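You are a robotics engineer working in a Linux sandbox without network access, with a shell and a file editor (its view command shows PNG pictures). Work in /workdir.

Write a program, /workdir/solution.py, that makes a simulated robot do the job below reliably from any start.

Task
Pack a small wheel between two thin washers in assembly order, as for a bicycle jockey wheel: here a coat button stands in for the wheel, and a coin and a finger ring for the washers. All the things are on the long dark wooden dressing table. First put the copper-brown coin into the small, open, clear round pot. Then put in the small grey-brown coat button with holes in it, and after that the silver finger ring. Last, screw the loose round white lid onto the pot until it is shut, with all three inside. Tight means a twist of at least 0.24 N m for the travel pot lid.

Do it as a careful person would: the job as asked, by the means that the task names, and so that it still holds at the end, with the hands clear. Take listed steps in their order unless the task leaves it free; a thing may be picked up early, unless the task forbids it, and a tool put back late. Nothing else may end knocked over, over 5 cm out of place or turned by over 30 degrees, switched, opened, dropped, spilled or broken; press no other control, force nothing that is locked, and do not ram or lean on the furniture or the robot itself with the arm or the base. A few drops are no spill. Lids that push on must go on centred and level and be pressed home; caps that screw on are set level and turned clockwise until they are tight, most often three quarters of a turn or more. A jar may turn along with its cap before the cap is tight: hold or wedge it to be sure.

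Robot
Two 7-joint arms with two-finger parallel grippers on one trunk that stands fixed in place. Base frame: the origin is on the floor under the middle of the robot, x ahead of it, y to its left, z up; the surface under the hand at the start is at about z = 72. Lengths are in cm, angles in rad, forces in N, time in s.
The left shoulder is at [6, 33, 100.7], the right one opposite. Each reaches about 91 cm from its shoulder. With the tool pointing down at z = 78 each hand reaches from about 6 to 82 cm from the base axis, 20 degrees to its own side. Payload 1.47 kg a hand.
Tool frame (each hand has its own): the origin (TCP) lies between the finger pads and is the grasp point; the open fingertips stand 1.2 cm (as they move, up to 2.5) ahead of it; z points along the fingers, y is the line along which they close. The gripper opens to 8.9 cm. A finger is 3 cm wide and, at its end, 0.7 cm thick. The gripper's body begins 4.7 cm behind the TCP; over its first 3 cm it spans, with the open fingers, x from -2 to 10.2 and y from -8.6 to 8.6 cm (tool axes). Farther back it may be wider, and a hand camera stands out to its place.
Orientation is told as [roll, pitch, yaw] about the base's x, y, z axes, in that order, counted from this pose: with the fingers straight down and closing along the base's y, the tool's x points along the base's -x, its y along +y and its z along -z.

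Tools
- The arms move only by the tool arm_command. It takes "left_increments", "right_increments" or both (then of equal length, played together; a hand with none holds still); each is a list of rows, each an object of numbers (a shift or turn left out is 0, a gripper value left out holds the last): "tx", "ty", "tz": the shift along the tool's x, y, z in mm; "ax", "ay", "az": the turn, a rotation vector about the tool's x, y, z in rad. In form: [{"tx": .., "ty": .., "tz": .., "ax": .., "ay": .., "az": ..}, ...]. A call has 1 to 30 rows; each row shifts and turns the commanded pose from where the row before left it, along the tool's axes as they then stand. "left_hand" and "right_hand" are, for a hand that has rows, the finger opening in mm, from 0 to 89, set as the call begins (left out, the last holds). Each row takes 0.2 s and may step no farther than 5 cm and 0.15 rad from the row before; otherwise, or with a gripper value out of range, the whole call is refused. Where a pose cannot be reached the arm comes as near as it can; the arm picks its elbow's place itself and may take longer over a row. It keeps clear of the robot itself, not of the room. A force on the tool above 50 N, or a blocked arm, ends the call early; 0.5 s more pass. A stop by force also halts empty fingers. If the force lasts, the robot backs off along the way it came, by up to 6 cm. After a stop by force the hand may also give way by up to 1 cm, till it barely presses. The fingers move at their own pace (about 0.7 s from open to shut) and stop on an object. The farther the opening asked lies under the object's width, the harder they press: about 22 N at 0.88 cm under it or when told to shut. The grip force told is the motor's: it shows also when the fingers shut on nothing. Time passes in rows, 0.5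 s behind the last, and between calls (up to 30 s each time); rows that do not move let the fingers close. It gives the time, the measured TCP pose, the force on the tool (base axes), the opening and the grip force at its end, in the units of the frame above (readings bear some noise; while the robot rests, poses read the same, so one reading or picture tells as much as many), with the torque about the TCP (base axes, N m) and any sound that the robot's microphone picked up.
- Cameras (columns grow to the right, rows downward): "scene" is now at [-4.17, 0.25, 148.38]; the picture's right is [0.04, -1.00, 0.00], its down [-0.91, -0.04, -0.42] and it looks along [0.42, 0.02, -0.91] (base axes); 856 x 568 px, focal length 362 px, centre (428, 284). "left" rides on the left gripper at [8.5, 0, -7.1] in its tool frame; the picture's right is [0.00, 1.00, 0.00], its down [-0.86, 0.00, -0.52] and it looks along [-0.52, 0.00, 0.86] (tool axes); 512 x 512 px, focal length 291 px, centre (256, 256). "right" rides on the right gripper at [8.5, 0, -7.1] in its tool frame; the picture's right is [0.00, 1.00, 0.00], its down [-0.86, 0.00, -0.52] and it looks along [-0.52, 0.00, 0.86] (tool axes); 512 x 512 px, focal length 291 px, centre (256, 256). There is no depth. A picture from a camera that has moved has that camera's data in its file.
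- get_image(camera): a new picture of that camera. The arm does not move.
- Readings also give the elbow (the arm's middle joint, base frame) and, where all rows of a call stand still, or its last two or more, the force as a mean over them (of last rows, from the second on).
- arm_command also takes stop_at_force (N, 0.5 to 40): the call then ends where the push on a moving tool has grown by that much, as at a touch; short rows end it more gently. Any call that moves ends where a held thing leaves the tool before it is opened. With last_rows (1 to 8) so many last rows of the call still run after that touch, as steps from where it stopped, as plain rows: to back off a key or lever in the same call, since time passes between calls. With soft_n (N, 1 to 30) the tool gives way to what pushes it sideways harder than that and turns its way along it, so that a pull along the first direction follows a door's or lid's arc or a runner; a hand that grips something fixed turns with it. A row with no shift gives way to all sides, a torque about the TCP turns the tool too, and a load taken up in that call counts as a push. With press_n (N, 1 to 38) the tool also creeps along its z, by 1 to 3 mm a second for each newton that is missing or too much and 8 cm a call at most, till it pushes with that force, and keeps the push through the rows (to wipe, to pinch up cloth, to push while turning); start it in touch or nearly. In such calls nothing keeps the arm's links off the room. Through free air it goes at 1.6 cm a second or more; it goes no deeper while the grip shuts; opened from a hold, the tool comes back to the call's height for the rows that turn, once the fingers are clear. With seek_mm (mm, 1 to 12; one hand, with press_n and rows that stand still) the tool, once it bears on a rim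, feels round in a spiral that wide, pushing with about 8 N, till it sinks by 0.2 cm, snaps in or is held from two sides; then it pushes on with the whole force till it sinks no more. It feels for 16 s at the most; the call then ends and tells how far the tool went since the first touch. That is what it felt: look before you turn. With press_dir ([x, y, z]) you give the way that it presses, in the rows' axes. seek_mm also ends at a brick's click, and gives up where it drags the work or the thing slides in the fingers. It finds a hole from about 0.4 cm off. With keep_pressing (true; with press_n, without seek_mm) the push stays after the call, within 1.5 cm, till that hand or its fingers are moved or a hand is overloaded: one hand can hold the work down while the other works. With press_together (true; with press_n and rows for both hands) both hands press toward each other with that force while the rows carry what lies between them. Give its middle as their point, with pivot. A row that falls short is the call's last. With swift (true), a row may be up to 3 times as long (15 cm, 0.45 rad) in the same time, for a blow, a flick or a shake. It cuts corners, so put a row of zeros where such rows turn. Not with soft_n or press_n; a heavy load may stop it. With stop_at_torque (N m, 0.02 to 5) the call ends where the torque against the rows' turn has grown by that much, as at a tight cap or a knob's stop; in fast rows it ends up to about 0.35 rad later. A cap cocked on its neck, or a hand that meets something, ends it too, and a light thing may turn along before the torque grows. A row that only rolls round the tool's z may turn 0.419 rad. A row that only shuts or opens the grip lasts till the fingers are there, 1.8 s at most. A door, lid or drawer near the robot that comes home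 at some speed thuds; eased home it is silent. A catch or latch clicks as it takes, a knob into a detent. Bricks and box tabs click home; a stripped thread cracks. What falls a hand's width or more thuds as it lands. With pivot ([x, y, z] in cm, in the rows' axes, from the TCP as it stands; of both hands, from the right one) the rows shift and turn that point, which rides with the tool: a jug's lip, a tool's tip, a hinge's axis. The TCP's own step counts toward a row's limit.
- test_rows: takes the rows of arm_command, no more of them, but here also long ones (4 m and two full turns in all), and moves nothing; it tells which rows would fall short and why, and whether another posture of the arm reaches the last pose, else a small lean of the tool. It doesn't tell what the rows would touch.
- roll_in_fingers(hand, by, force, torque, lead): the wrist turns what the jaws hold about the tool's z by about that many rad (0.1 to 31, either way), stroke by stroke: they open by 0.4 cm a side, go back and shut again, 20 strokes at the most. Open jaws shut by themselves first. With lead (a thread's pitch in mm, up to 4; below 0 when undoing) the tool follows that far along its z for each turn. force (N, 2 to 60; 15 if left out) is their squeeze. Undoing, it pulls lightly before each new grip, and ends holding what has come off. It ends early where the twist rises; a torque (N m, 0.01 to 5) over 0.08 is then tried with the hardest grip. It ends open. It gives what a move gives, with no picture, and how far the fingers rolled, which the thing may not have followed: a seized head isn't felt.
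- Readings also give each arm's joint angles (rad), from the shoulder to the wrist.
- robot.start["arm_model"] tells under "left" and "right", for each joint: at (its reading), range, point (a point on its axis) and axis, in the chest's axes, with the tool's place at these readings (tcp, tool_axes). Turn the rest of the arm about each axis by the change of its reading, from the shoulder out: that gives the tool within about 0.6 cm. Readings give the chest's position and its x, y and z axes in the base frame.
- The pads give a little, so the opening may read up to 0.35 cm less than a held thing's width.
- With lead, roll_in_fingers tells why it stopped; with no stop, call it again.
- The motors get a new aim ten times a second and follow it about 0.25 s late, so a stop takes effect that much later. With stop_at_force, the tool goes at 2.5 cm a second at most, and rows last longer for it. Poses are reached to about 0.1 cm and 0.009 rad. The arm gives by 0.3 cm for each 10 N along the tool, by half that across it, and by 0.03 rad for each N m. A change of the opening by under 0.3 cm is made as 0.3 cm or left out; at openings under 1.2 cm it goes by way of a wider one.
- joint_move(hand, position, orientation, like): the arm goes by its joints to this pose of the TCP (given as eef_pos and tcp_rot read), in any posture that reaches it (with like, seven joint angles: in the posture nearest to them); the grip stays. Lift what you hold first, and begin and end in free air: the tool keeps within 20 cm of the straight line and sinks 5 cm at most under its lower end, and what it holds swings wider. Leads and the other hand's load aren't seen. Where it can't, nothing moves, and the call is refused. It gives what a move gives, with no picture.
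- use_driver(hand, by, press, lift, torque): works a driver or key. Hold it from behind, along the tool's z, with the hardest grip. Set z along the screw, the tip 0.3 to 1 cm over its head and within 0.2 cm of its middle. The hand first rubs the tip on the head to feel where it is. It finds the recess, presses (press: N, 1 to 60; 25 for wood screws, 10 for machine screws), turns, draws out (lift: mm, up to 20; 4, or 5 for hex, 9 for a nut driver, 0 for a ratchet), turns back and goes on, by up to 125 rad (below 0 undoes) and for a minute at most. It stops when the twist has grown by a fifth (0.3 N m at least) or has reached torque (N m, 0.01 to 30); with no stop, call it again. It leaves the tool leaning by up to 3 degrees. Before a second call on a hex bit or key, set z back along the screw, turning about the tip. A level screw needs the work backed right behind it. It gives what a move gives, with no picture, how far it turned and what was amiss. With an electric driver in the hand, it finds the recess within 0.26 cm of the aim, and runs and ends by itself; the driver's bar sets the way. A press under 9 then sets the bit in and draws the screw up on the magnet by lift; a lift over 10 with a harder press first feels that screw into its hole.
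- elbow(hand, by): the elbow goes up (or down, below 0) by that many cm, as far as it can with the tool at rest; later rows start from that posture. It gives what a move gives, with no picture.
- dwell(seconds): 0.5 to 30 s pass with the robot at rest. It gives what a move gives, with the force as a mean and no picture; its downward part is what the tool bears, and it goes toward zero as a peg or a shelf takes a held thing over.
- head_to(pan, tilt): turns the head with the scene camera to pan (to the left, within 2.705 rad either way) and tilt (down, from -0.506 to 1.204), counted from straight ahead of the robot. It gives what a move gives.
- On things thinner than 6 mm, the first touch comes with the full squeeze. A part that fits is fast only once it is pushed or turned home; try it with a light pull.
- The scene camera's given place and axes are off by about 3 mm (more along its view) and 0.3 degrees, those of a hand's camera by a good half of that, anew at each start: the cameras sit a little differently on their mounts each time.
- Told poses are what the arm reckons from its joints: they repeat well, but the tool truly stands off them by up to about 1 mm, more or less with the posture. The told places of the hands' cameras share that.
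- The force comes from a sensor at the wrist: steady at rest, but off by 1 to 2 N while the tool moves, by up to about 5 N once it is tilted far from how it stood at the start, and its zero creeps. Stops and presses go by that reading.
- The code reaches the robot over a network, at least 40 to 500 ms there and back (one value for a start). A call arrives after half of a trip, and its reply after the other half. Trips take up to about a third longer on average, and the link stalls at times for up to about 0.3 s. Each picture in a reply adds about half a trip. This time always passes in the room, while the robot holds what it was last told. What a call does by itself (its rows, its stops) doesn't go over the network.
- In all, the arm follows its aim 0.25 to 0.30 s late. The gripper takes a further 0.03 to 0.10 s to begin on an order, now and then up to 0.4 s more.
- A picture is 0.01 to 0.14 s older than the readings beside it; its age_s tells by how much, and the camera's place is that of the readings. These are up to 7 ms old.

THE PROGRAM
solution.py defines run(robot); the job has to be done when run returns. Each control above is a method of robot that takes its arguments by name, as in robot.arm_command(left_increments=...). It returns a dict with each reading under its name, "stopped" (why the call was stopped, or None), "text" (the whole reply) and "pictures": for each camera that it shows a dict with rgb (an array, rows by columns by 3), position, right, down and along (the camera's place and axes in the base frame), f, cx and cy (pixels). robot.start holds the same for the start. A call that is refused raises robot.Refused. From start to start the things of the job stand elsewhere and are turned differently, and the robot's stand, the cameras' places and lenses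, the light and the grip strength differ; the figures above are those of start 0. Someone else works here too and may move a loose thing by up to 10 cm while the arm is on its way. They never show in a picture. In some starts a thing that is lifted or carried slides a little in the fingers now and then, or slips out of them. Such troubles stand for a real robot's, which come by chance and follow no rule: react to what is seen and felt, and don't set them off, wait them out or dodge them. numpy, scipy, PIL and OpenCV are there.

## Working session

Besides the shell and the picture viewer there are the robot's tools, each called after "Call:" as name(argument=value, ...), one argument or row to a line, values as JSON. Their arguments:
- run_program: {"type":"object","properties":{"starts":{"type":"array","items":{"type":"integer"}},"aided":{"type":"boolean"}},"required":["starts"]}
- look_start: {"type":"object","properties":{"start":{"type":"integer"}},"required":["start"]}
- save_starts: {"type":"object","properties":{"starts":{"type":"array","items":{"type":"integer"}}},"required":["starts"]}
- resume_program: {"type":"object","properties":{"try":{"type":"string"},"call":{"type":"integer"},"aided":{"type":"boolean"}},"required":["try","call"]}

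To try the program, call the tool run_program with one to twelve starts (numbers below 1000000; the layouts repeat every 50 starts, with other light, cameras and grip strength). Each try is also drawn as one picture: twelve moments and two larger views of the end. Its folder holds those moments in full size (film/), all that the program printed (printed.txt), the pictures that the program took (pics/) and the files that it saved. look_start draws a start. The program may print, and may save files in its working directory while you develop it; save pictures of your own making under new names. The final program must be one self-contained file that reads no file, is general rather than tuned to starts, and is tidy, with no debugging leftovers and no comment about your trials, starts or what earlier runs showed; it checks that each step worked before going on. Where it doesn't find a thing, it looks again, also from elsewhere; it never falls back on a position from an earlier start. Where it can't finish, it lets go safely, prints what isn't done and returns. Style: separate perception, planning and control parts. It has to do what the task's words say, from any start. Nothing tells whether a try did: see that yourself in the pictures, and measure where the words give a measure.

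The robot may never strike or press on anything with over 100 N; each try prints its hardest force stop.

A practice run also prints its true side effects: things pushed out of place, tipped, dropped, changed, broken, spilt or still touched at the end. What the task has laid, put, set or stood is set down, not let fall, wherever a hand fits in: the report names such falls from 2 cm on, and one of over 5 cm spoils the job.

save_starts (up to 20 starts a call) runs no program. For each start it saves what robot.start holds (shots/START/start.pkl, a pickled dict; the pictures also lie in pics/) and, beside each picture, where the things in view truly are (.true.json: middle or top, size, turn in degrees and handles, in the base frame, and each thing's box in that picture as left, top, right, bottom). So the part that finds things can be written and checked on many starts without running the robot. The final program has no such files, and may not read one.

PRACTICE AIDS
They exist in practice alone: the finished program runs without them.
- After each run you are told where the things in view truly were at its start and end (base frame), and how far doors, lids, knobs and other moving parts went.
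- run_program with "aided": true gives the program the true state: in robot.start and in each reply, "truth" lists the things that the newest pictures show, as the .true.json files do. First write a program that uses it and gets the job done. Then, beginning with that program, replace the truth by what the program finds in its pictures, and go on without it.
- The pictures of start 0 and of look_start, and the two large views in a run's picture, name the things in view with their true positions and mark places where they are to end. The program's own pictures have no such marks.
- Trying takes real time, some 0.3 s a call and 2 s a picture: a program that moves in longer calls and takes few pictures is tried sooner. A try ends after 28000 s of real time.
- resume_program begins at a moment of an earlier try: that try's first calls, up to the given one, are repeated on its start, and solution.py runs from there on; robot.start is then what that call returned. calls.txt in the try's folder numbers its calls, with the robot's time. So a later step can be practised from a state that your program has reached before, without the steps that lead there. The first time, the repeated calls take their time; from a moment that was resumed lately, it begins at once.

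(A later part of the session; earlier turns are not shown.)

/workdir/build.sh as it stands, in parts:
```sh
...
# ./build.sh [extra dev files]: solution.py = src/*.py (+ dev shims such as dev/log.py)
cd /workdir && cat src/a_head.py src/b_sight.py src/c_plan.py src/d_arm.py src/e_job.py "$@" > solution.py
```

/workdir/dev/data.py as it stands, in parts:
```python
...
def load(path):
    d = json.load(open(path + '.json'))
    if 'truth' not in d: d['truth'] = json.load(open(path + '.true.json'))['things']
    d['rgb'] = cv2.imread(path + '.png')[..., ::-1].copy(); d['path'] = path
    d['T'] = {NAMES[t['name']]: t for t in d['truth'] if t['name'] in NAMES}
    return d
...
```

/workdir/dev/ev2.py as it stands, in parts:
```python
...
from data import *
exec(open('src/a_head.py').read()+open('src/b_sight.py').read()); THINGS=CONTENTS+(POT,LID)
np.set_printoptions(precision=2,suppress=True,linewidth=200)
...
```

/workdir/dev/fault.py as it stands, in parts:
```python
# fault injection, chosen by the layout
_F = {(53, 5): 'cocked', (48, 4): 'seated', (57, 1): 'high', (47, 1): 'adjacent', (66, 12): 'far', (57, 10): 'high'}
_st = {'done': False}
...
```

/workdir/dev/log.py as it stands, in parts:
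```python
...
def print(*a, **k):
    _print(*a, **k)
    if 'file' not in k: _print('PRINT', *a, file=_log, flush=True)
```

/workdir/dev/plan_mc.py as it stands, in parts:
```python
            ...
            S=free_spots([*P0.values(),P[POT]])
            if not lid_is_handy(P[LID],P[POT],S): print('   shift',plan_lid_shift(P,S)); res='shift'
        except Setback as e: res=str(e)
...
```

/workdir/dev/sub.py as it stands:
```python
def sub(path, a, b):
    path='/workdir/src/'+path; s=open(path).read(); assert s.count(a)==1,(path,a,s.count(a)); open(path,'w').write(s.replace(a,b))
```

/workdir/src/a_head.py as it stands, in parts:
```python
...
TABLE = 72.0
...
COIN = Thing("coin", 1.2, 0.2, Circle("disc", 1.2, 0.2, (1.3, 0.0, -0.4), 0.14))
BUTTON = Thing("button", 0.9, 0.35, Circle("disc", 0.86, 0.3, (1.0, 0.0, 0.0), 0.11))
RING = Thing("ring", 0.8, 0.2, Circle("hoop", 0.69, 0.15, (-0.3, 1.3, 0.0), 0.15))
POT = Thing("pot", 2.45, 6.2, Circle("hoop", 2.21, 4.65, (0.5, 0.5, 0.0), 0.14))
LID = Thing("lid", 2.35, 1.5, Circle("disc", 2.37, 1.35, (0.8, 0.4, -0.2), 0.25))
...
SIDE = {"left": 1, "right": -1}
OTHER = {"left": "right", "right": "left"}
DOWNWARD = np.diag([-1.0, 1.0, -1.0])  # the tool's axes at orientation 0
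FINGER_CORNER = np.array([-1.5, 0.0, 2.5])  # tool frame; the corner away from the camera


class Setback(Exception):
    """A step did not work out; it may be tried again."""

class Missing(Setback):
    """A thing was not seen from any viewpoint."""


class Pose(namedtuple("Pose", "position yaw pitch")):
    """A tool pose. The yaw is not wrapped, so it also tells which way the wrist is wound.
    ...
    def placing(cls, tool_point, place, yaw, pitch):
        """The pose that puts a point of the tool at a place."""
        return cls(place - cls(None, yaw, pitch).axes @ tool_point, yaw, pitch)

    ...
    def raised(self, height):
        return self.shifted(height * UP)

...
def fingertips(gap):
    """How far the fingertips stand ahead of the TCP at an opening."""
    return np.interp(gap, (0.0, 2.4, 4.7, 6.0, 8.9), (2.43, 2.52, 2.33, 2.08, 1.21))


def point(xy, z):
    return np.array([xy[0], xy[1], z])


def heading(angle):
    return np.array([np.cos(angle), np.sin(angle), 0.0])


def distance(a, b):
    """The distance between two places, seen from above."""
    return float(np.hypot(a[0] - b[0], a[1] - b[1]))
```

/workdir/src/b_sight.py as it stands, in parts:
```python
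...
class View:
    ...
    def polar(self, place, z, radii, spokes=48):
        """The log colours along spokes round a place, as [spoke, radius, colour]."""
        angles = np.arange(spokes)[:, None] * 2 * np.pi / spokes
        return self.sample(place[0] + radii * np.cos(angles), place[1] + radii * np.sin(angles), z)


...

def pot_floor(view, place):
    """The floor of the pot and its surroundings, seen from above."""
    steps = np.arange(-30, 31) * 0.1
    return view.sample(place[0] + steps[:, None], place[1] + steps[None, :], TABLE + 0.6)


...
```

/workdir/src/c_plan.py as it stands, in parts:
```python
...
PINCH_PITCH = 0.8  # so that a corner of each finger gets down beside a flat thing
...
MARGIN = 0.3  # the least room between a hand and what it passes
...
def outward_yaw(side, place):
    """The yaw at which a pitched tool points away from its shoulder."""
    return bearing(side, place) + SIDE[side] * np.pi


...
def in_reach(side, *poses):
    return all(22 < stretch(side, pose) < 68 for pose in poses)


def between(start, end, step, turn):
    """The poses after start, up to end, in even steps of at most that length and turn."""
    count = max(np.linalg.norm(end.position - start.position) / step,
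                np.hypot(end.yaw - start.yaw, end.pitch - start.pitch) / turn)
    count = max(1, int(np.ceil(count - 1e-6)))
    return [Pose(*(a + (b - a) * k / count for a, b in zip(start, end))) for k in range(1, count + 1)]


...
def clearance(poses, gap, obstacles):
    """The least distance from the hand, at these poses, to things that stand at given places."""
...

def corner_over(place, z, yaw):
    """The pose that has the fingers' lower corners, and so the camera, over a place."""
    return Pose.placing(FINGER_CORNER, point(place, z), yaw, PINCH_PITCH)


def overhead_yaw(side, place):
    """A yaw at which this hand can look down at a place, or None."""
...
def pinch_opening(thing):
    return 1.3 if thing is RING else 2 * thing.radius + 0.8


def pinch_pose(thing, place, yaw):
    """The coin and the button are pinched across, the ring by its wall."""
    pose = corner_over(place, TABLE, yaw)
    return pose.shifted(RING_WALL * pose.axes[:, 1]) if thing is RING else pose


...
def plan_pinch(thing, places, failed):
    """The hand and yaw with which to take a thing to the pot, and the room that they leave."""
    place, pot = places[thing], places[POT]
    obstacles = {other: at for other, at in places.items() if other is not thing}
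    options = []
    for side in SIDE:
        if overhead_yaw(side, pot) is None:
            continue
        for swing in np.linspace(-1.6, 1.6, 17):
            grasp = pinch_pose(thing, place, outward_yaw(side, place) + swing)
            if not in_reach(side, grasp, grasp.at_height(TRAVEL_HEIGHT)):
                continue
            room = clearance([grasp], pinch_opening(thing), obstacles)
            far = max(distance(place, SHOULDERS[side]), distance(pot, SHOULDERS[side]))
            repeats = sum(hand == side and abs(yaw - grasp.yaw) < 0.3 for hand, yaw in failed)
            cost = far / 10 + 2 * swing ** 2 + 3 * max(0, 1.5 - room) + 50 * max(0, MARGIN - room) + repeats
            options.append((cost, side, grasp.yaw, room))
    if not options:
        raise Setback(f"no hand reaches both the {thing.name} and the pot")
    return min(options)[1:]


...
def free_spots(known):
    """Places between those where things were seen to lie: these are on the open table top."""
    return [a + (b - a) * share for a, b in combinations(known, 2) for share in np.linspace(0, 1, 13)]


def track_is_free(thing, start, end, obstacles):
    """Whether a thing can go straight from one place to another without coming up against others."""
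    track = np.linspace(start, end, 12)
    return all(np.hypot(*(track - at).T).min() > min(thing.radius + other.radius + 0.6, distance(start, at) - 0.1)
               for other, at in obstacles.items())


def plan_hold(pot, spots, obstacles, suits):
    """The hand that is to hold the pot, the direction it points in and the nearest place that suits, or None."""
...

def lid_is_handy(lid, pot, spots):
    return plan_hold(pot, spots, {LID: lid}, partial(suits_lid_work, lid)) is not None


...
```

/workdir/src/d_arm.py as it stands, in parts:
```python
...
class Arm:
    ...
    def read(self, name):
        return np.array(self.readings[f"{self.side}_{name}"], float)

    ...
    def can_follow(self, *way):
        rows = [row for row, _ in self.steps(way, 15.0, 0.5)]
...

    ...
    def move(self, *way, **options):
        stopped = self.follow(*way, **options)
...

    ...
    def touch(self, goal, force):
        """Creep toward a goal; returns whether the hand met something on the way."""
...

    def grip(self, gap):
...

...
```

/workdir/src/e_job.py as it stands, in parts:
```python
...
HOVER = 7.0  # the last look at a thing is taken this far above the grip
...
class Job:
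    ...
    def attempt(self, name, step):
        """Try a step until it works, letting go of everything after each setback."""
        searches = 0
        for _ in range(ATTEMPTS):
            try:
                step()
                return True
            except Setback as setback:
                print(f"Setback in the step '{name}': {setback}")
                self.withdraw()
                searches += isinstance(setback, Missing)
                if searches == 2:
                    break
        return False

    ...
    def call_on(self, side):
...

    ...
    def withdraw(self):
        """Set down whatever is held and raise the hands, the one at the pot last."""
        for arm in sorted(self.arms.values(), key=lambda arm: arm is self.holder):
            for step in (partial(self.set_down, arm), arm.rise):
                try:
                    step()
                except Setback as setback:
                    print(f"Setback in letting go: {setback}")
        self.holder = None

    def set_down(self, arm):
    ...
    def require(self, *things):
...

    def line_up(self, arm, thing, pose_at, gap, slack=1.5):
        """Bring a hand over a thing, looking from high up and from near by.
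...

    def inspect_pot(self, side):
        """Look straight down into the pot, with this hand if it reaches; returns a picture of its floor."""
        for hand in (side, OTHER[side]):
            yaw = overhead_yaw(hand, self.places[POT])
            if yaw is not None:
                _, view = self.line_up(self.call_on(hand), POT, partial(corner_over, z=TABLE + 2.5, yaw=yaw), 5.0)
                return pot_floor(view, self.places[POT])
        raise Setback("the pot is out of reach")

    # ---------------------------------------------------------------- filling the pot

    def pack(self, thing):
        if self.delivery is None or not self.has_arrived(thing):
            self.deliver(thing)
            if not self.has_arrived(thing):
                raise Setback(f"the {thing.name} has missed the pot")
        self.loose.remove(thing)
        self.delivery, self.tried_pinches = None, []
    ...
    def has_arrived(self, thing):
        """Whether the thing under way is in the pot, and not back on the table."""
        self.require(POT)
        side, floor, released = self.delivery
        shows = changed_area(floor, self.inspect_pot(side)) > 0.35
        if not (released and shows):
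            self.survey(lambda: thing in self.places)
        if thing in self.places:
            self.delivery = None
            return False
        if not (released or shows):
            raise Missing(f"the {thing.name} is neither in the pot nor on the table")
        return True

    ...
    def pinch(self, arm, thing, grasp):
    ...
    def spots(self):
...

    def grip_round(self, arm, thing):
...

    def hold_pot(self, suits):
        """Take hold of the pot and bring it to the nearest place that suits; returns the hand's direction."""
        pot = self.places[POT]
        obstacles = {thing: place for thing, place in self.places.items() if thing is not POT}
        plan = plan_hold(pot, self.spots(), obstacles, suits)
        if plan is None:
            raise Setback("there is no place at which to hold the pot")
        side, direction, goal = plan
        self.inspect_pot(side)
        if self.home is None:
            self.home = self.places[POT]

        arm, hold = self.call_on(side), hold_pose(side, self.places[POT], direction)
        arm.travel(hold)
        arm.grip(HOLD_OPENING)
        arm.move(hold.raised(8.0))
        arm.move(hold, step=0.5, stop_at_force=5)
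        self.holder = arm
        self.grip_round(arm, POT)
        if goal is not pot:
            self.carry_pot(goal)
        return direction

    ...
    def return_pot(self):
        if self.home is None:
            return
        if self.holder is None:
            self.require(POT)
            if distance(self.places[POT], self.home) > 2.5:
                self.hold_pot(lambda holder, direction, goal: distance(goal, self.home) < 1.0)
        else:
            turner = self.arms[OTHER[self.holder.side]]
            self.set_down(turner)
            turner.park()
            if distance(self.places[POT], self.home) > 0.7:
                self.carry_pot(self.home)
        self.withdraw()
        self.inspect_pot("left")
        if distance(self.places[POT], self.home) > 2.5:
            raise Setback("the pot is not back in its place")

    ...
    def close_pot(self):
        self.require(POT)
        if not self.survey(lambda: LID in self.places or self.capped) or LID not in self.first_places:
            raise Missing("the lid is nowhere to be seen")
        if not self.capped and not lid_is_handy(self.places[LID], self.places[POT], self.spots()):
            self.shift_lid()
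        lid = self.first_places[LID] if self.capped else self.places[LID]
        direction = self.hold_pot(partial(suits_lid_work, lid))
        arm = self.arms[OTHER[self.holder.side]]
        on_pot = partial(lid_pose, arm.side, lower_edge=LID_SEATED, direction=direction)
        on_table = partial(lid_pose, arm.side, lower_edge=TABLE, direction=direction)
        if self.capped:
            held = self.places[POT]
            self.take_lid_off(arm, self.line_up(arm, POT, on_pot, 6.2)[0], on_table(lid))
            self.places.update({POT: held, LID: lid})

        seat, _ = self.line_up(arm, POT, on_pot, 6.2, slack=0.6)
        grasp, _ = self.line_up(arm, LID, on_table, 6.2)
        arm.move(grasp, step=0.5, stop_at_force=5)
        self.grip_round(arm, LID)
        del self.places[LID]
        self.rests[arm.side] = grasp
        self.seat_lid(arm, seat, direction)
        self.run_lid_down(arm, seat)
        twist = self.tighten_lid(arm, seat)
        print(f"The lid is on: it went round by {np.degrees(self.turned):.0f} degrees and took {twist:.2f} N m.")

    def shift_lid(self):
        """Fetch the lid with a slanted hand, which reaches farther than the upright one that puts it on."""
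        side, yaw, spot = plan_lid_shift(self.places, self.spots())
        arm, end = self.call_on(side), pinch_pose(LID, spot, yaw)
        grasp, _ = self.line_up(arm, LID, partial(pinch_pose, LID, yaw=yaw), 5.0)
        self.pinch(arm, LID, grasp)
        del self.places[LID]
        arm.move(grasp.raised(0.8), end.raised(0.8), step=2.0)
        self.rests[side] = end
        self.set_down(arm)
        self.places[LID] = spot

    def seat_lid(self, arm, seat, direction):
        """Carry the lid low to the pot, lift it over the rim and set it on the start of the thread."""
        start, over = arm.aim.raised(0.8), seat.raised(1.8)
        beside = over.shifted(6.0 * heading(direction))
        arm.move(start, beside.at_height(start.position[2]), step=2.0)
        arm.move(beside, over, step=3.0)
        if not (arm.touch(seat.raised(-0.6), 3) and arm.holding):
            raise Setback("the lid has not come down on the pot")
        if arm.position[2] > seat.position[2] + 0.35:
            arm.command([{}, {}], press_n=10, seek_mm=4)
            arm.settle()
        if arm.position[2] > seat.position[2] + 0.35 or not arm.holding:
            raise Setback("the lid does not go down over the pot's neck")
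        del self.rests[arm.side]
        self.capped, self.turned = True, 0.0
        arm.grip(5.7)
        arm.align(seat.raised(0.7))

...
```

```bash
cd /workdir && python3 - <<'EOF'
import sys; sys.path.insert(0,'/workdir/dev')
from sub import sub
sub('a_head.py','FINGER_CORNER = np.array([-1.5, 0.0, 2.5])  # tool frame; the corner away from the camera\n','')
sub('b_sight.py','''def pot_floor(view, place):''','''def is_upturned(view, place):
    """Whether the lid, seen from above, shows its shaded inner wall instead of its even top."""
    spokes = view.polar(place, TABLE + LID.height, np.linspace(1.4, 2.3, 10)).mean(axis=2)
    return np.median(spokes[:, 5:].max(axis=1) - spokes[:, :6].min(axis=1)) > 0.07


def pot_floor(view, place):''')
sub('c_plan.py','''def corner_over(place, z, yaw):
    """The pose that has the fingers' lower corners, and so the camera, over a place."""
    return Pose.placing(FINGER_CORNER, point(place, z), yaw, PINCH_PITCH)
''','''def corner_over(place, z, yaw, gap=2.0):
    """The pose that has the fingers' lower corners, and so the camera, over a place."""
    return Pose.placing(np.array([-1.5, 0.0, fingertips(gap)]), point(place, z), yaw, PINCH_PITCH)
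''')
sub('c_plan.py','''    """The coin and the button are pinched across, the ring by its wall."""
    pose = corner_over(place, TABLE, yaw)
''','''    """The ring is pinched by its wall, everything else across."""
    pose = corner_over(place, TABLE, yaw, pinch_opening(thing))
''')
s=open('/workdir/src/c_plan.py').read()
a=s.index('def lid_is_handy(')
s=s[:a]+'''def lid_is_handy(pot, spots, lid):
    return plan_hold(pot, spots, {LID: lid}, partial(suits_lid_work, lid)) is not None


def quarter_turn(lid, height, yaw):
    """The poses that swing the fingers through a right angle about the lid's middle, at a height."""
    return [Pose.placing(np.array([-1.0, 0.0, 2.0]), point(lid, TABLE + height), yaw, pitch)
            for pitch in np.linspace(1.05, 1.05 - np.pi / 2, 13)]


def plan_lid_turn(pot, spots, lid):
    """The hand and yaw with which to turn the lid over, its camera coming down over open table, or None."""
    for swing, side in product((0.0, 0.3, -0.3, 0.6, -0.6, 0.9, -0.9), SIDE):
        yaw = outward_yaw(side, lid) + swing
        camera = lid + 14.0 * heading(yaw + np.pi)[:2]
        if np.linalg.norm(spots - camera, axis=1).min() < 3.0:
            poses = quarter_turn(lid, LID.height / 2, yaw)[::3]
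            if in_reach(side, *poses) and clearance(poses, pinch_opening(LID), {POT: pot}) > 1.5:
                return side, yaw
    return None


def plan_lid_shift(places, spots, suits):
    """The hand and yaw with which to shift the lid, and the nearest spot that suits."""
    lid, pot = places[LID], places[POT]
    side, yaw, _ = plan_pinch(LID, places, [])
    for spot in sorted(spots, key=partial(distance, lid)):
        track = between(pinch_pose(LID, lid, yaw), pinch_pose(LID, spot, yaw), 1.5, 1.0)
        if track_is_free(LID, lid, spot, {POT: pot}) and in_reach(side, *track) and suits(spot) \\
                and clearance(track, pinch_opening(LID), {POT: pot}) > MARGIN:
            return side, yaw, spot
    raise Setback("there is no place to which to shift the lid")
'''
open('/workdir/src/c_plan.py','w').write(s)

sub('e_job.py','''        """Set down whatever is held and raise the hands, the one at the pot last."""
        for arm in sorted(self.arms.values(), key=lambda arm: arm is self.holder):
            for step in (partial(self.set_down, arm), arm.rise):
''','''        """Set down whatever is held and take the hands away, the one at the pot last."""
        for arm in sorted(self.arms.values(), key=lambda arm: arm is self.holder):
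            for step in (partial(self.set_down, arm), arm.park):
''')
s=open('/workdir/src/e_job.py').read()
a=s.index('    def inspect_pot('); b=s.index('    # ---------------------------------------------------------------- filling')
s=s[:a]+'''    def look_down(self, thing, side):
        """A view of a thing from straight above, by this hand if it reaches."""
        for hand in (side, OTHER[side]):
            yaw = overhead_yaw(hand, self.places[thing])
            if yaw is not None:
                return self.line_up(self.call_on(hand), thing, partial(corner_over, z=TABLE + 2.5, yaw=yaw), 5.0)[1]
        raise Setback(f"the {thing.name} is out of reach")

    def inspect_pot(self, side):
        view = self.look_down(POT, side)
        return pot_floor(view, self.places[POT])

'''+s[b:]
a=s.index('    def shift_lid('); b=s.index('    def seat_lid(')
s=s[:a]+'''    def ready_lid(self):
        """See to it that the lid lies open side down, at a place from which it can be put on."""
        view = self.look_down(LID, "right")
        if is_upturned(view, self.places[LID]):
            turn_at = partial(plan_lid_turn, self.places[POT], self.spots())
            self.shift_lid(turn_at)
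            self.turn_lid_over(*turn_at(self.places[LID]))
            self.require(LID)
            view = self.look_down(LID, "right")
            if is_upturned(view, self.places[LID]):
                raise Setback("the lid still lies upside down")
        self.shift_lid(partial(lid_is_handy, self.places[POT], self.spots()))

    def shift_lid(self, suits):
        """Bring the lid to a spot that suits, with a slanted hand, which reaches farther than an upright one."""
        if suits(self.places[LID]):
            return
        side, yaw, spot = plan_lid_shift(self.places, self.spots(), suits)
        arm, end = self.call_on(side), pinch_pose(LID, spot, yaw)
        grasp, _ = self.line_up(arm, LID, partial(pinch_pose, LID, yaw=yaw), 5.0)
        self.pinch(arm, LID, grasp)
        del self.places[LID]
        arm.move(grasp.raised(0.8), end.raised(0.8), step=2.0)
        self.rests[side] = end
        self.set_down(arm)
        self.places[LID] = spot

    def turn_lid_over(self, side, yaw):
        """Stand the lid on its edge, take it anew and lay it on its other face."""
        arm, gap = self.call_on(side), pinch_opening(LID)
        self.line_up(arm, LID, partial(pinch_pose, LID, yaw=yaw), gap)
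        swing_at = partial(quarter_turn, self.places[LID], yaw=yaw)
        lying, standing, lifted = swing_at(LID.height / 2), swing_at(LID.radius), swing_at(LID.radius + 0.7)
        if not arm.can_follow(lying[0], *lifted, *standing[::-1]):
            raise Setback(f"the {side} arm cannot swing round the lid")
        arm.move(lying[0].raised(HOVER))
        arm.move(lying[0], step=0.5, stop_at_force=5)
        del self.places[LID]
        for way_back in (standing[::-1], [lifted[-1]]):
            self.grip_round(arm, LID)
            arm.move(*lifted)
            arm.touch(lying[-1], 2)
            arm.grip(gap)
            arm.move(*way_back)

'''+s[b:]
open('/workdir/src/e_job.py','w').write(s)
sub('e_job.py','''        if not self.capped and not lid_is_handy(self.places[LID], self.places[POT], self.spots()):
            self.shift_lid()
''','''        if not self.capped:
            self.ready_lid()
''')
sub('e_job.py','''        self.inspect_pot(side)
        if self.home is None:''','''        self.look_down(POT, side)
        if self.home is None:''')
sub('e_job.py','''        self.inspect_pot("left")
''','''        self.look_down(POT, "left")
''')
s=open('/workdir/dev/plan_mc.py').read()
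s=s.replace("if not lid_is_handy(P[LID],P[POT],S): print('   shift',plan_lid_shift(P,S)); res='shift'","h=partial(lid_is_handy,P[POT],S)\n            if not h(P[LID]): plan_lid_shift(P,S,h); res='shift'")
open('/workdir/dev/plan_mc.py','w').write(s)
EOF
cat > dev/plan_turn.py <<'EOF'
import sys,json,time; sys.path.insert(0,'.')
exec(''.join(open(f'src/{f}.py').read() for f in ('a_head','b_sight','c_plan')))
from collections import Counter
N={'coin':COIN,'coat button':BUTTON,'finger ring':RING,'travel pot':POT,'travel pot lid':LID}
rng=np.random.default_rng(0); n=Counter(); t0=time.time()
for s in range(40):
    P0={}
    for c in ('scene','left','right'):
        for t in json.load(open(f'shots/{s}/pics/000_{c}.true.json'))['things']:
            if t['name'] in N: P0[N[t['name']]]=np.array(t['centre'][:2])
    P0.setdefault(LID,np.array([65.,-8])); edge=P0[LID][0]-19; S=free_spots([*P0.values(),P0[POT]])
    side,d,pot=plan_hold(P0[POT],S,{LID:P0[LID]},partial(suits_lid_work,P0[LID]))
    for k in range(5):
        while True:
            q=pot+6*heading(d)[:2]+rng.normal(0,5,2)
            if edge+2.5<q[0]<edge+25 and distance(q,pot)>5: break
        P={POT:pot,LID:q}; f=partial(plan_lid_turn,pot,S)
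        try:
            if not f(q): P[LID]=plan_lid_shift(P,S,f)[2]
            side,yaw=f(P[LID]); res=(side,round(yaw-outward_yaw(side,P[LID]),1))
            h=partial(lid_is_handy,pot,S)
            if not h(P[LID]): plan_lid_shift(P,S,h); n['second shift']+=1
        except Setback as e: res=str(e); print(s,pot.round(),q.round(),res)
        n[res]+=1
print(n,time.time()-t0)
EOF
python3 dev/plan_turn.py | tail -30
```

```text
2 [55.  6.] [61.  7.] there is no place to which to shift the lid
2 [55.  6.] [51.  7.] there is no place to which to shift the lid
4 [59.  9.] [64. 10.] there is no place to which to shift the lid
6 [53.  0.] [58.  0.] there is no place to which to shift the lid
7 [53. 15.] [58. 17.] there is no place to which to shift the lid
7 [53. 15.] [63. 16.] there is no place to which to shift the lid
12 [62.  5.] [56.  3.] there is no place to which to shift the lid
12 [62.  5.] [68. -3.] there is no place to which to shift the lid
12 [62.  5.] [65. -7.] there is no place to which to shift the lid
12 [62.  5.] [64. -3.] there is no place to which to shift the lid
14 [56. 11.] [57. 18.] there is no place to which to shift the lid
15 [51. 17.] [50. 24.] there is no place to which to shift the lid
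19 [ 48. -11.] [ 57. -11.] there is no place to which to shift the lid
22 [59.  9.] [55. 13.] there is no place to which to shift the lid
25 [47. 13.] [42. 18.] there is no place to which to shift the lid
26 [57.  1.] [63. -6.] there is no place to which to shift the lid
26 [57.  1.] [51.  2.] there is no place to which to shift the lid
26 [57.  1.] [64. -7.] there is no place to which to shift the lid
26 [57.  1.] [53. -6.] there is no place to which to shift the lid
26 [57.  1.] [ 64. -10.] there is no place to which to shift the lid
27 [48. 20.] [55. 20.] there is no place to which to shift the lid
27 [48. 20.] [55. 25.] there is no place to which to shift the lid
27 [48. 20.] [57. 21.] there is no place to which to shift the lid
32 [56. 12.] [69. 16.] there is no place to which to shift the lid
39 [52. -5.] [58. -6.] there is no place to which to shift the lid
Counter({('right', np.float64(0.6)): 49, ('right', np.float64(0.9)): 41, 'there is no place to which to shift the lid': 25, ('right', np.float64(0.3)): 21, ('left', np.float64(-0.3)): 21, ('right', np.float64(0.0)): 12, ('left', np.float64(-0.6)): 11, ('left', np.float64(0.9)): 5, ('right', np.float64(-0.6)): 4, ('left', np.float64(0.3)): 4, ('left', np.float64(0.0)): 3, ('left', np.float64(-0.9)): 3, ('right', np.float64(-0.3)): 1}) 15.771034955978394
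```

```bash
cd /workdir && python3 - <<'EOF'
import sys; sys.path.insert(0,'/workdir/dev')
from sub import sub
s=open('/workdir/src/c_plan.py').read()
a=s.index('def plan_lid_shift(')
s=s[:a]+'''def plan_lid_shift(lid, pot, spots, suits):
    """The hand and yaw with which to shift the lid, and the nearest spot that suits."""
    for spot in sorted(spots, key=partial(distance, lid)):
        if not (track_is_free(LID, lid, spot, {POT: pot}) and suits(spot)):
            continue
        for swing, side in product((0.0, 0.5, -0.5, 1.0, -1.0), SIDE):
            yaw = outward_yaw(side, lid) + swing
            start, end = pinch_pose(LID, lid, yaw), pinch_pose(LID, spot, yaw)
            track = [start] + between(start, end, 1.5, 1.0)
            if in_reach(side, *track) and clearance(track, pinch_opening(LID), {POT: pot}) > MARGIN:
                return side, yaw, spot
    raise DeadEnd("there is no place to which to shift the lid")
'''
s=s.replace('raise Setback(f"no hand reaches','raise DeadEnd(f"no hand reaches')
open('/workdir/src/c_plan.py','w').write(s)
sub('a_head.py','''class Missing(Setback):
    """A thing was not seen from any viewpoint."""''','''class DeadEnd(Setback):
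    """A thing was not seen from any viewpoint, or there is no plan for it; many more tries will not help."""''')
s=open('/workdir/src/e_job.py').read()
s=s.replace('Missing','DeadEnd').replace('searches','dead_ends').replace('plan_lid_shift(self.places, self.spots(), suits)','plan_lid_shift(self.places[LID], self.places[POT], self.spots(), suits)')
s=s.replace('raise Setback("there is no place at which','raise DeadEnd("there is no place at which').replace('raise Setback(f"the {thing.name} is out of reach','raise DeadEnd(f"the {thing.name} is out of reach').replace('dead_ends == 2','dead_ends == 3')
open('/workdir/src/e_job.py','w').write(s)
for f in ('plan_mc','plan_turn'):
    s=open(f'/workdir/dev/{f}.py').read().replace('plan_lid_shift(P,S,','plan_lid_shift(P[LID],P[POT],S,'); open(f'/workdir/dev/{f}.py','w').write(s)
s=open('/workdir/dev/fault.py').read()
s=s.replace("(47, 1): 'adjacent'","(47, 1): 'high'")
open('/workdir/dev/fault.py','w').write(s)
EOF
python3 dev/plan_turn.py | tail -8 | cut -c1-200;  python3 dev/plan_mc.py | grep "^('"; ./build.sh dev/log.py dev/fault.py
```

```text
27 [48. 20.] [55. 25.] there is no place to which to shift the lid
28 [56. 12.] [61.  9.] there is no place to which to shift the lid
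29 [54. -5.] [59. -2.] there is no place to which to shift the lid
33 [55. 14.] [61. 10.] there is no place to which to shift the lid
34 [53. 14.] [56.  9.] there is no place to which to shift the lid
35 [57. 12.] [61.  9.] there is no place to which to shift the lid
39 [52. -5.] [58. -6.] there is no place to which to shift the lid
Counter({('right', np.float64(0.6)): 44, ('right', np.float64(0.9)): 41, 'there is no place to which to shift the lid': 30, ('right', np.float64(0.3)): 22, ('left', np.float64(-0.3)): 22, ('right', np
('button', 'ok') 117
('button', 'tight pot') 3
('coin', 'ok') 117
('coin', 'tight pot') 2
('coin', 'tight pot noplan') 1
('lid', 'ok') 111
('lid', 'shift') 9
('pot', 'ok') 112
('pot', 'shift') 1
('pot', 'tight pot') 7
('ring', 'ok') 118
('ring', 'tight pot') 2
```

Call:
run_program(
  starts=[9,24,12,23],
  aided=true,
)

```text
start 9: the program ran to its end; ended at 337 s after 193 calls; force stops 0; side effects: none; picture: runs/025_start9/film.png
truly, at the start (base frame, cm): coin middle [52.0, 18.0, 72.1], turned -90.0 degrees; travel pot middle [53.4, 4.6, 75.1], turned 143.0 degrees; coat button middle [48.3, -5.1, 72.2], turned -164.0 degrees; finger ring middle [52.0, -17.0, 72.1], turned -90.0 degrees; travel pot lid middle [60.0, -8.0, 72.7], turned -90.0 degrees; toner cap middle [73.8, -21.6, 84.4], turned -40.0 degrees; coral lip tint cap middle [75.0, -13.7, 80.4], turned -78.0 degrees; toner bottle middle [73.8, -21.6, 79.0], turned -40.0 degrees; sun cream tube middle [76.2, -18.1, 77.9], turned 105.0 degrees; eye cream jar lid middle [75.6, -26.3, 76.2], turned -90.0 degrees; coral lip tint middle [75.0, -13.7, 75.8], turned -78.0 degrees; violet perfume cap middle [79.0, -21.3, 78.8], turned -40.0 degrees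; hair dryer middle [85.8, 29.3, 75.4], turned 90.0 degrees; eye cream jar middle [75.6, -26.3, 74.5], turned -90.0 degrees; serum cap middle [80.7, -14.3, 81.0], turned -160.0 degrees; sun cream tube cap middle [76.2, -18.1, 73.3], turned 105.0 degrees
truly, at the end (base frame, cm): coin middle [52.0, 18.0, 72.1], turned -90.0 degrees; travel pot middle [53.4, 4.5, 75.1], turned 145.0 degrees; coat button middle [48.3, -5.1, 72.2], turned -164.0 degrees; finger ring middle [52.0, -17.0, 72.1], turned -90.0 degrees; television power button middle [68.1, -58.0, 75.9], slid to -0.0 (shut 0.0, open 0.2); toner cap middle [73.8, -21.6, 84.4], turned -40.0 degrees; cotton pad box middle [64.2, -64.9, 77.5], turned -90.0 degrees; cloudy pouch middle [75.0, -47.5, 72.6]; powder compact lid middle [76.3, -33.7, 73.9], turned to -0.0 degrees (shut 0.0, open 110.0); eye cream jar lid middle [75.6, -26.3, 76.2], turned -90.0 degrees; toner bottle middle [73.8, -21.6, 79.0], turned -40.0 degrees; powder compact middle [76.4, -33.7, 72.9], turned -90.0 degrees; eye cream jar middle [75.6, -26.3, 74.5], turned -90.0 degrees; channel down button middle [77.5, 48.5, 73.7], slid to -0.0 (shut 0.0, open 0.2); emery board middle [78.2, -38.9, 72.5], turned 0.0 degrees; travel pot lid middle [53.4, 4.5, 77.8], turned -54.0 degrees
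truly, parts that move: television power button slides from 0 (shut) to 2 (open) mm: -0 at the start, -0 to -0 on the way, -0 at the end; powder compact lid turns from 0 (shut) to 110 (open) degrees: -0 at the start, -0 to -0 on the way, -0 at the end; top chest drawer slides from 0 (shut) to 328 (open) mm: 0 at the start, 0 to 0 on the way, 0 at the end; hair dryer switch slides from 0 (shut) to 14 (open) mm: -0 at the start, -0 to -0 on the way, -0 at the end; channel down button slides from 0 (shut) to 2 (open) mm: -0 at the start, -0 to -0 on the way, -0 at the end
Setback in the step 'lid': FAULT cocked
The lid is on: it went round by 250 degrees and took 0.41 N m.
True True

start 24: the program ran to its end; ended at 224 s after 154 calls; force stops 0; side effects: none; picture: runs/025_start24/film.png
truly, at the start (base frame, cm): coin middle [53.5, 13.2, 72.1], turned 11.0 degrees; travel pot middle [48.2, 4.2, 75.1], turned 6.0 degrees; coat button middle [51.8, -11.4, 72.2], turned 156.0 degrees; finger ring middle [52.8, -20.4, 72.1], turned -65.0 degrees; travel pot lid middle [60.0, -13.0, 72.7], turned -90.0 degrees; toner cap middle [73.8, -26.6, 84.4], turned -40.0 degrees; coral lip tint cap middle [75.0, -18.7, 80.4], turned -78.0 degrees; powder brush middle [72.3, -1.7, 73.2], turned -32.0 degrees; toner bottle middle [73.8, -26.6, 79.0], turned -40.0 degrees
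truly, at the end (base frame, cm): coin middle [53.5, 13.2, 72.1], turned 11.0 degrees; travel pot middle [48.3, 3.4, 75.1], turned -6.0 degrees; coat button middle [51.8, -11.4, 72.2], turned 156.0 degrees; finger ring middle [52.8, -20.4, 72.1], turned -65.0 degrees; toner cap middle [73.8, -26.6, 84.4], turned -40.0 degrees; toner bottle middle [73.8, -26.6, 79.0], turned -40.0 degrees; eye cream jar lid middle [75.6, -31.3, 76.2], turned -90.0 degrees; powder compact lid middle [76.3, -38.7, 73.9], turned to -0.0 degrees (shut 0.0, open 110.0); eye cream jar middle [75.6, -31.3, 74.5], turned -90.0 degrees; television power button middle [68.1, -63.0, 75.9], slid to -0.0 (shut 0.0, open 0.2); powder compact middle [76.4, -38.7, 72.9], turned -90.0 degrees; cloudy pouch middle [75.0, -52.5, 72.6]; sun cream tube middle [76.2, -23.1, 77.9], turned 105.0 degrees; sponge middle [75.0, 55.0, 73.6]; coral lip tint cap middle [75.0, -18.7, 80.4], turned -78.0 degrees; emery board middle [78.2, -43.9, 72.5], turned 0.0 degrees
truly, parts that move: powder compact lid turns from 0 (shut) to 110 (open) degrees: -0 at the start, -0 to -0 on the way, -0 at the end; television power button slides from 0 (shut) to 2 (open) mm: -0 at the start, -0 to -0 on the way, -0 at the end; top chest drawer slides from 0 (shut) to 328 (open) mm: 0 at the start, 0 to 0 on the way, 0 at the end; middle chest drawer slides from 0 (shut) to 328 (open) mm: 0 at the start, 0 to 0 on the way, 0 at the end; hair dryer switch slides from 0 (shut) to 14 (open) mm: -0 at the start, -0 to -0 on the way, -0 at the end; channel down button slides from 0 (shut) to 2 (open) mm: -0 at the start, -0 to -0 on the way, -0 at the end; channel up button slides from 0 (shut) to 2 (open) mm: -0 at the start, -0 to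 -0 on the way, -0 at the end; standby button slides from 0 (shut) to 2 (open) mm: -0 at the start, -0 to -0 on the way, -0 at the end
Setback in the step 'lid': FAULT seated
Setback in the step 'lid': the fingers do not have the pot between them
Setback in the step 'lid': the pot is 3.1 cm from where it was
Setback in the step 'lid': there is no place to which to shift the lid
Setback in the step 'lid': there is no place to which to shift the lid
Setback in the step 'lid': there is no place to which to shift the lid
False True

start 12: the program ran to its end; ended at 233 s after 152 calls; force stops 0; side effects: none; picture: runs/025_start12/film.png
truly, at the start (base frame, cm): coin middle [56.4, 21.4, 72.1], turned 128.0 degrees; travel pot middle [65.9, 12.3, 75.1], turned 26.0 degrees; coat button middle [58.9, 1.2, 72.2], turned -75.0 degrees; finger ring middle [57.0, -12.0, 72.1], turned -90.0 degrees; travel pot lid middle [65.0, -3.0, 72.7], turned -90.0 degrees; toner cap middle [78.8, -16.6, 84.4], turned -40.0 degrees; toner bottle middle [78.8, -16.6, 79.0], turned -40.0 degrees; coral lip tint cap middle [80.0, -8.7, 80.4], turned -78.0 degrees; sun cream tube middle [81.2, -13.1, 77.9], turned 105.0 degrees; eye cream jar lid middle [80.6, -21.3, 76.2], turned -90.0 degrees; coral lip tint middle [80.0, -8.7, 75.8], turned -78.0 degrees
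truly, at the end (base frame, cm): coin middle [56.4, 21.4, 72.1], turned 128.0 degrees; travel pot middle [65.9, 12.2, 75.1], turned 31.0 degrees; coat button middle [58.9, 1.2, 72.2], turned -75.0 degrees; baby shoe middle [59.1, -66.2, 77.4]; cotton pad box middle [69.2, -59.9, 77.5], turned -90.0 degrees; television power button middle [73.1, -53.0, 75.9], slid to -0.0 (shut 0.0, open 0.2); travel pot lid middle [65.9, 12.2, 77.8], turned 13.0 degrees; plastic basket middle [56.0, -71.7, 77.4], turned -103.0 degrees; cloudy pouch middle [80.0, -42.5, 72.6]; toner cap middle [78.8, -16.6, 84.4], turned -40.0 degrees; powder compact lid middle [81.4, -28.7, 73.9], turned to -0.0 degrees (shut 0.0, open 110.0); eye cream jar lid middle [80.6, -21.3, 76.2], turned -90.0 degrees; emery board middle [83.2, -33.9, 72.5], turned 0.0 degrees; toner bottle middle [78.8, -16.6, 79.0], turned -40.0 degrees; eye cream jar middle [80.6, -21.3, 74.5], turned -90.0 degrees; hair dryer middle [90.8, 34.3, 75.4], turned 90.0 degrees
truly, parts that move: television power button slides from 0 (shut) to 2 (open) mm: -0 at the start, -0 to -0 on the way, -0 at the end; powder compact lid turns from 0 (shut) to 110 (open) degrees: -0 at the start, -0 to -0 on the way, -0 at the end; top chest drawer slides from 0 (shut) to 328 (open) mm: 0 at the start, 0 to 0 on the way, 0 at the end; hair mist bottle button slides from 0 (shut) to 5 (open) mm: -0 at the start, -0 to -0 on the way, -0 at the end
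The lid is on: it went round by 249 degrees and took 0.40 N m.
True True

start 23: the program ran to its end; ended at 228 s after 165 calls; force stops 0; side effects: none; picture: runs/025_start23/film.png
truly, at the start (base frame, cm): coin middle [48.8, 12.7, 72.1], turned 92.0 degrees; travel pot middle [57.3, 9.7, 75.1], turned 49.0 degrees; coat button middle [48.2, -9.2, 72.2], turned 45.0 degrees; finger ring middle [49.2, -20.1, 72.1], turned -180.0 degrees; toner cap middle [68.8, -26.6, 84.4], turned -40.0 degrees; travel pot lid middle [55.0, -13.0, 72.7], turned -90.0 degrees; coral lip tint cap middle [70.0, -18.7, 80.4], turned -78.0 degrees; toner bottle middle [68.8, -26.6, 79.0], turned -40.0 degrees; powder brush middle [67.3, -1.7, 73.2], turned -32.0 degrees; sun cream tube middle [71.2, -23.1, 77.9], turned 105.0 degrees; coral lip tint middle [70.0, -18.7, 75.8], turned -78.0 degrees; serum cap middle [75.7, -19.3, 81.0], turned -160.0 degrees; eye cream jar lid middle [70.6, -31.3, 76.2], turned -90.0 degrees; violet perfume cap middle [74.0, -26.3, 78.8], turned -40.0 degrees; hair dryer middle [80.8, 24.3, 75.4], turned 90.0 degrees; baby oil cap middle [77.4, -31.7, 83.7], turned -82.0 degrees
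truly, at the end (base frame, cm): coin middle [47.5, 11.9, 72.1], turned 82.0 degrees; travel pot middle [57.2, 9.7, 75.1], turned 39.0 degrees; coat button middle [48.2, -9.2, 72.2], turned 45.0 degrees; finger ring middle [49.2, -20.1, 72.1], turned -180.0 degrees; toner cap middle [68.8, -26.6, 84.4], turned -40.0 degrees; toner bottle middle [68.8, -26.6, 79.0], turned -40.0 degrees; eye cream jar lid middle [70.6, -31.3, 76.2], turned -90.0 degrees; powder compact lid middle [71.3, -38.7, 73.9], turned to -0.0 degrees (shut 0.0, open 110.0); eye cream jar middle [70.6, -31.3, 74.5], turned -90.0 degrees; powder compact middle [71.4, -38.7, 72.9], turned -90.0 degrees; television power button middle [63.1, -63.0, 75.9], slid to -0.0 (shut 0.0, open 0.2); cloudy pouch middle [70.0, -52.5, 72.6]; baby oil cap middle [77.4, -31.7, 83.7], turned -82.0 degrees; sun cream tube middle [71.2, -23.1, 77.9], turned 105.0 degrees; emery board middle [73.2, -43.9, 72.5], turned 0.0 degrees; violet perfume cap middle [74.0, -26.3, 78.8], turned -40.0 degrees
truly, parts that move: channel down button slides from 0 (shut) to 2 (open) mm: -0 at the start, -0 to -0 on the way, -0 at the end; powder compact lid turns from 0 (shut) to 110 (open) degrees: -0 at the start, -0 to -0 on the way, -0 at the end; television power button slides from 0 (shut) to 2 (open) mm: -0 at the start, -0 to -0 on the way, -0 at the end; hair dryer switch slides from 0 (shut) to 14 (open) mm: -0 at the start, -0 to -0 on the way, -0 at the end; top chest drawer slides from 0 (shut) to 328 (open) mm: 0 at the start, 0 to 0 on the way, 0 at the end; middle chest drawer slides from 0 (shut) to 328 (open) mm: 0 at the start, 0 to 0 on the way, 0 at the end; hair mist bottle button slides from 0 (shut) to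 5 (open) mm: -0 at the start, -0 to -0 on the way, -0 at the end; channel up button slides from 0 (shut) to 2 (open) mm: -0 at the start, -0 to -0 on the way, -0 at the end
Setback in the step 'lid': FAULT high
Setback in the step 'lid': the pot is 5.4 cm from where it was
Setback in the step 'lid': the pot is 4.5 cm from where it was
The lid is on: it went round by 251 degrees and took 0.40 N m.
True True
```

```bash
cd /workdir && ls && cat dev/brief.sh && ./dev/brief.sh runs/025_start24 | head -120
```

```text
build.sh
dev
mos.py
pics
runs
shots
solution.py
src
start0
tab.py
viz.py
#!/bin/sh
# dev/brief.sh rundir : the telling lines of a log
grep -E "TRUTH|CHANGED|PLAN_|PRINT|stopped|pinch<.*hand': 0.0|grip_round|CAPPED" $1/log.txt | sed -e 's/np.float64//g' -e 's/arm_comma//' -e 's/the force on the tool changed by as much.*/force/' | cut -c1-170
    PLAN_HOLD ('left', (-1.3949253440674287), array([48.25428851,  4.40598611]))
    PLAN_HOLD ('left', (-1.3949253440674287), array([48.25428851,  4.40598611]))
52 grip_round<hold_pot l  1 {'left_hand': 0.0} [47.84, 6.38, 74.96] g4.87 F[0.2, 0.3, 0.4] M-0.02  
70 grip_round<close_pot r  1 {'right_hand': 0.0} [59.92, -12.96, 74.8] g4.72 F[0.0, -0.3, 0.0] M0.0  
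   TRUTH lid [60.0, -13.0, 72.8] -> [49.1, -1.7, 83.2] tilt 0
   TRUTH lid [49.1, -1.7, 83.2] -> [48.2, 4.2, 83.2] tilt 0
   TRUTH lid [48.2, 4.2, 83.2] -> [49.1, 5.1, 78.2] tilt 38
PRINT Setback in the step 'lid': FAULT seated
83 set_down<withdraw l  10 {'stop_at_force': 2} [47.86, 6.4, 74.95] g4.87 F[0.1, 0.3, 0.6] M0.01 stopped in row 3 (left hand): force
     saw pot [49.34, 5.64] [1.14, 1.44] CAPPED
    PLAN_HOLD ('left', (-1.3631240125493507), array([49.3431635 ,  5.63702552]))
     saw pot [49.13, 5.2] [0.93, 1.0] CAPPED
     saw pot [49.02, 4.99] [0.82, 0.79] CAPPED
   TRUTH pot [48.2, 4.2, 75.1] -> [49.6, 2.0, 75.1] tilt 0
   TRUTH lid [49.1, 5.2, 78.2] -> [50.5, 4.2, 77.1] tilt 71
144 grip_round<hold_pot l  1 {'left_hand': 0.0} [48.57, 7.13, 74.97] g0.0 F[0.0, 0.0, 0.2] M-0.01  
PRINT Setback in the step 'lid': the fingers do not have the pot between them
   TRUTH lid [50.5, 4.2, 77.1] -> [57.0, 7.0, 72.7] tilt 180
    PLAN_HOLD ('left', (-1.3771199606827336), array([49.02329275,  4.98925906]))
PRINT Setback in the step 'lid': the pot is 3.1 cm from where it was
PRINT Setback in the step 'lid': there is no place to which to shift the lid
PRINT Setback in the step 'lid': there is no place to which to shift the lid
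PRINT Setback in the step 'lid': there is no place to which to shift the lid
    PLAN_HOLD ('left', (-1.4177701640587292), array([48.31473242,  3.35315602]))
201 grip_round<hold_pot l  1 {'left_hand': 0.0} [49.43, 4.04, 74.9] g4.72 F[0.1, 0.3, 0.7] M-0.01  
   TRUTH pot [49.7, 1.9, 75.1] -> [48.3, 3.4, 75.8] tilt 0
205 carry_pot<hold_pot l  9 {'stop_at_force': 2} [48.02, 5.53, 74.88] g4.72 F[0.3, 0.3, 0.9] M-0.02 stopped in row 9 (left hand): force
209 grip_round<carry_pot l  1 {'left_hand': 0.0} [48.0, 5.45, 75.01] g4.72 F[0.2, -0.2, 1.3] M-0.02  
210 set_down<withdraw l  10 {'stop_at_force': 2} [48.01, 5.49, 75.01] g4.72 F[0.4, 0.1, 1.1] M-0.01 stopped in row 2 (left hand): force
PRINT False True
```

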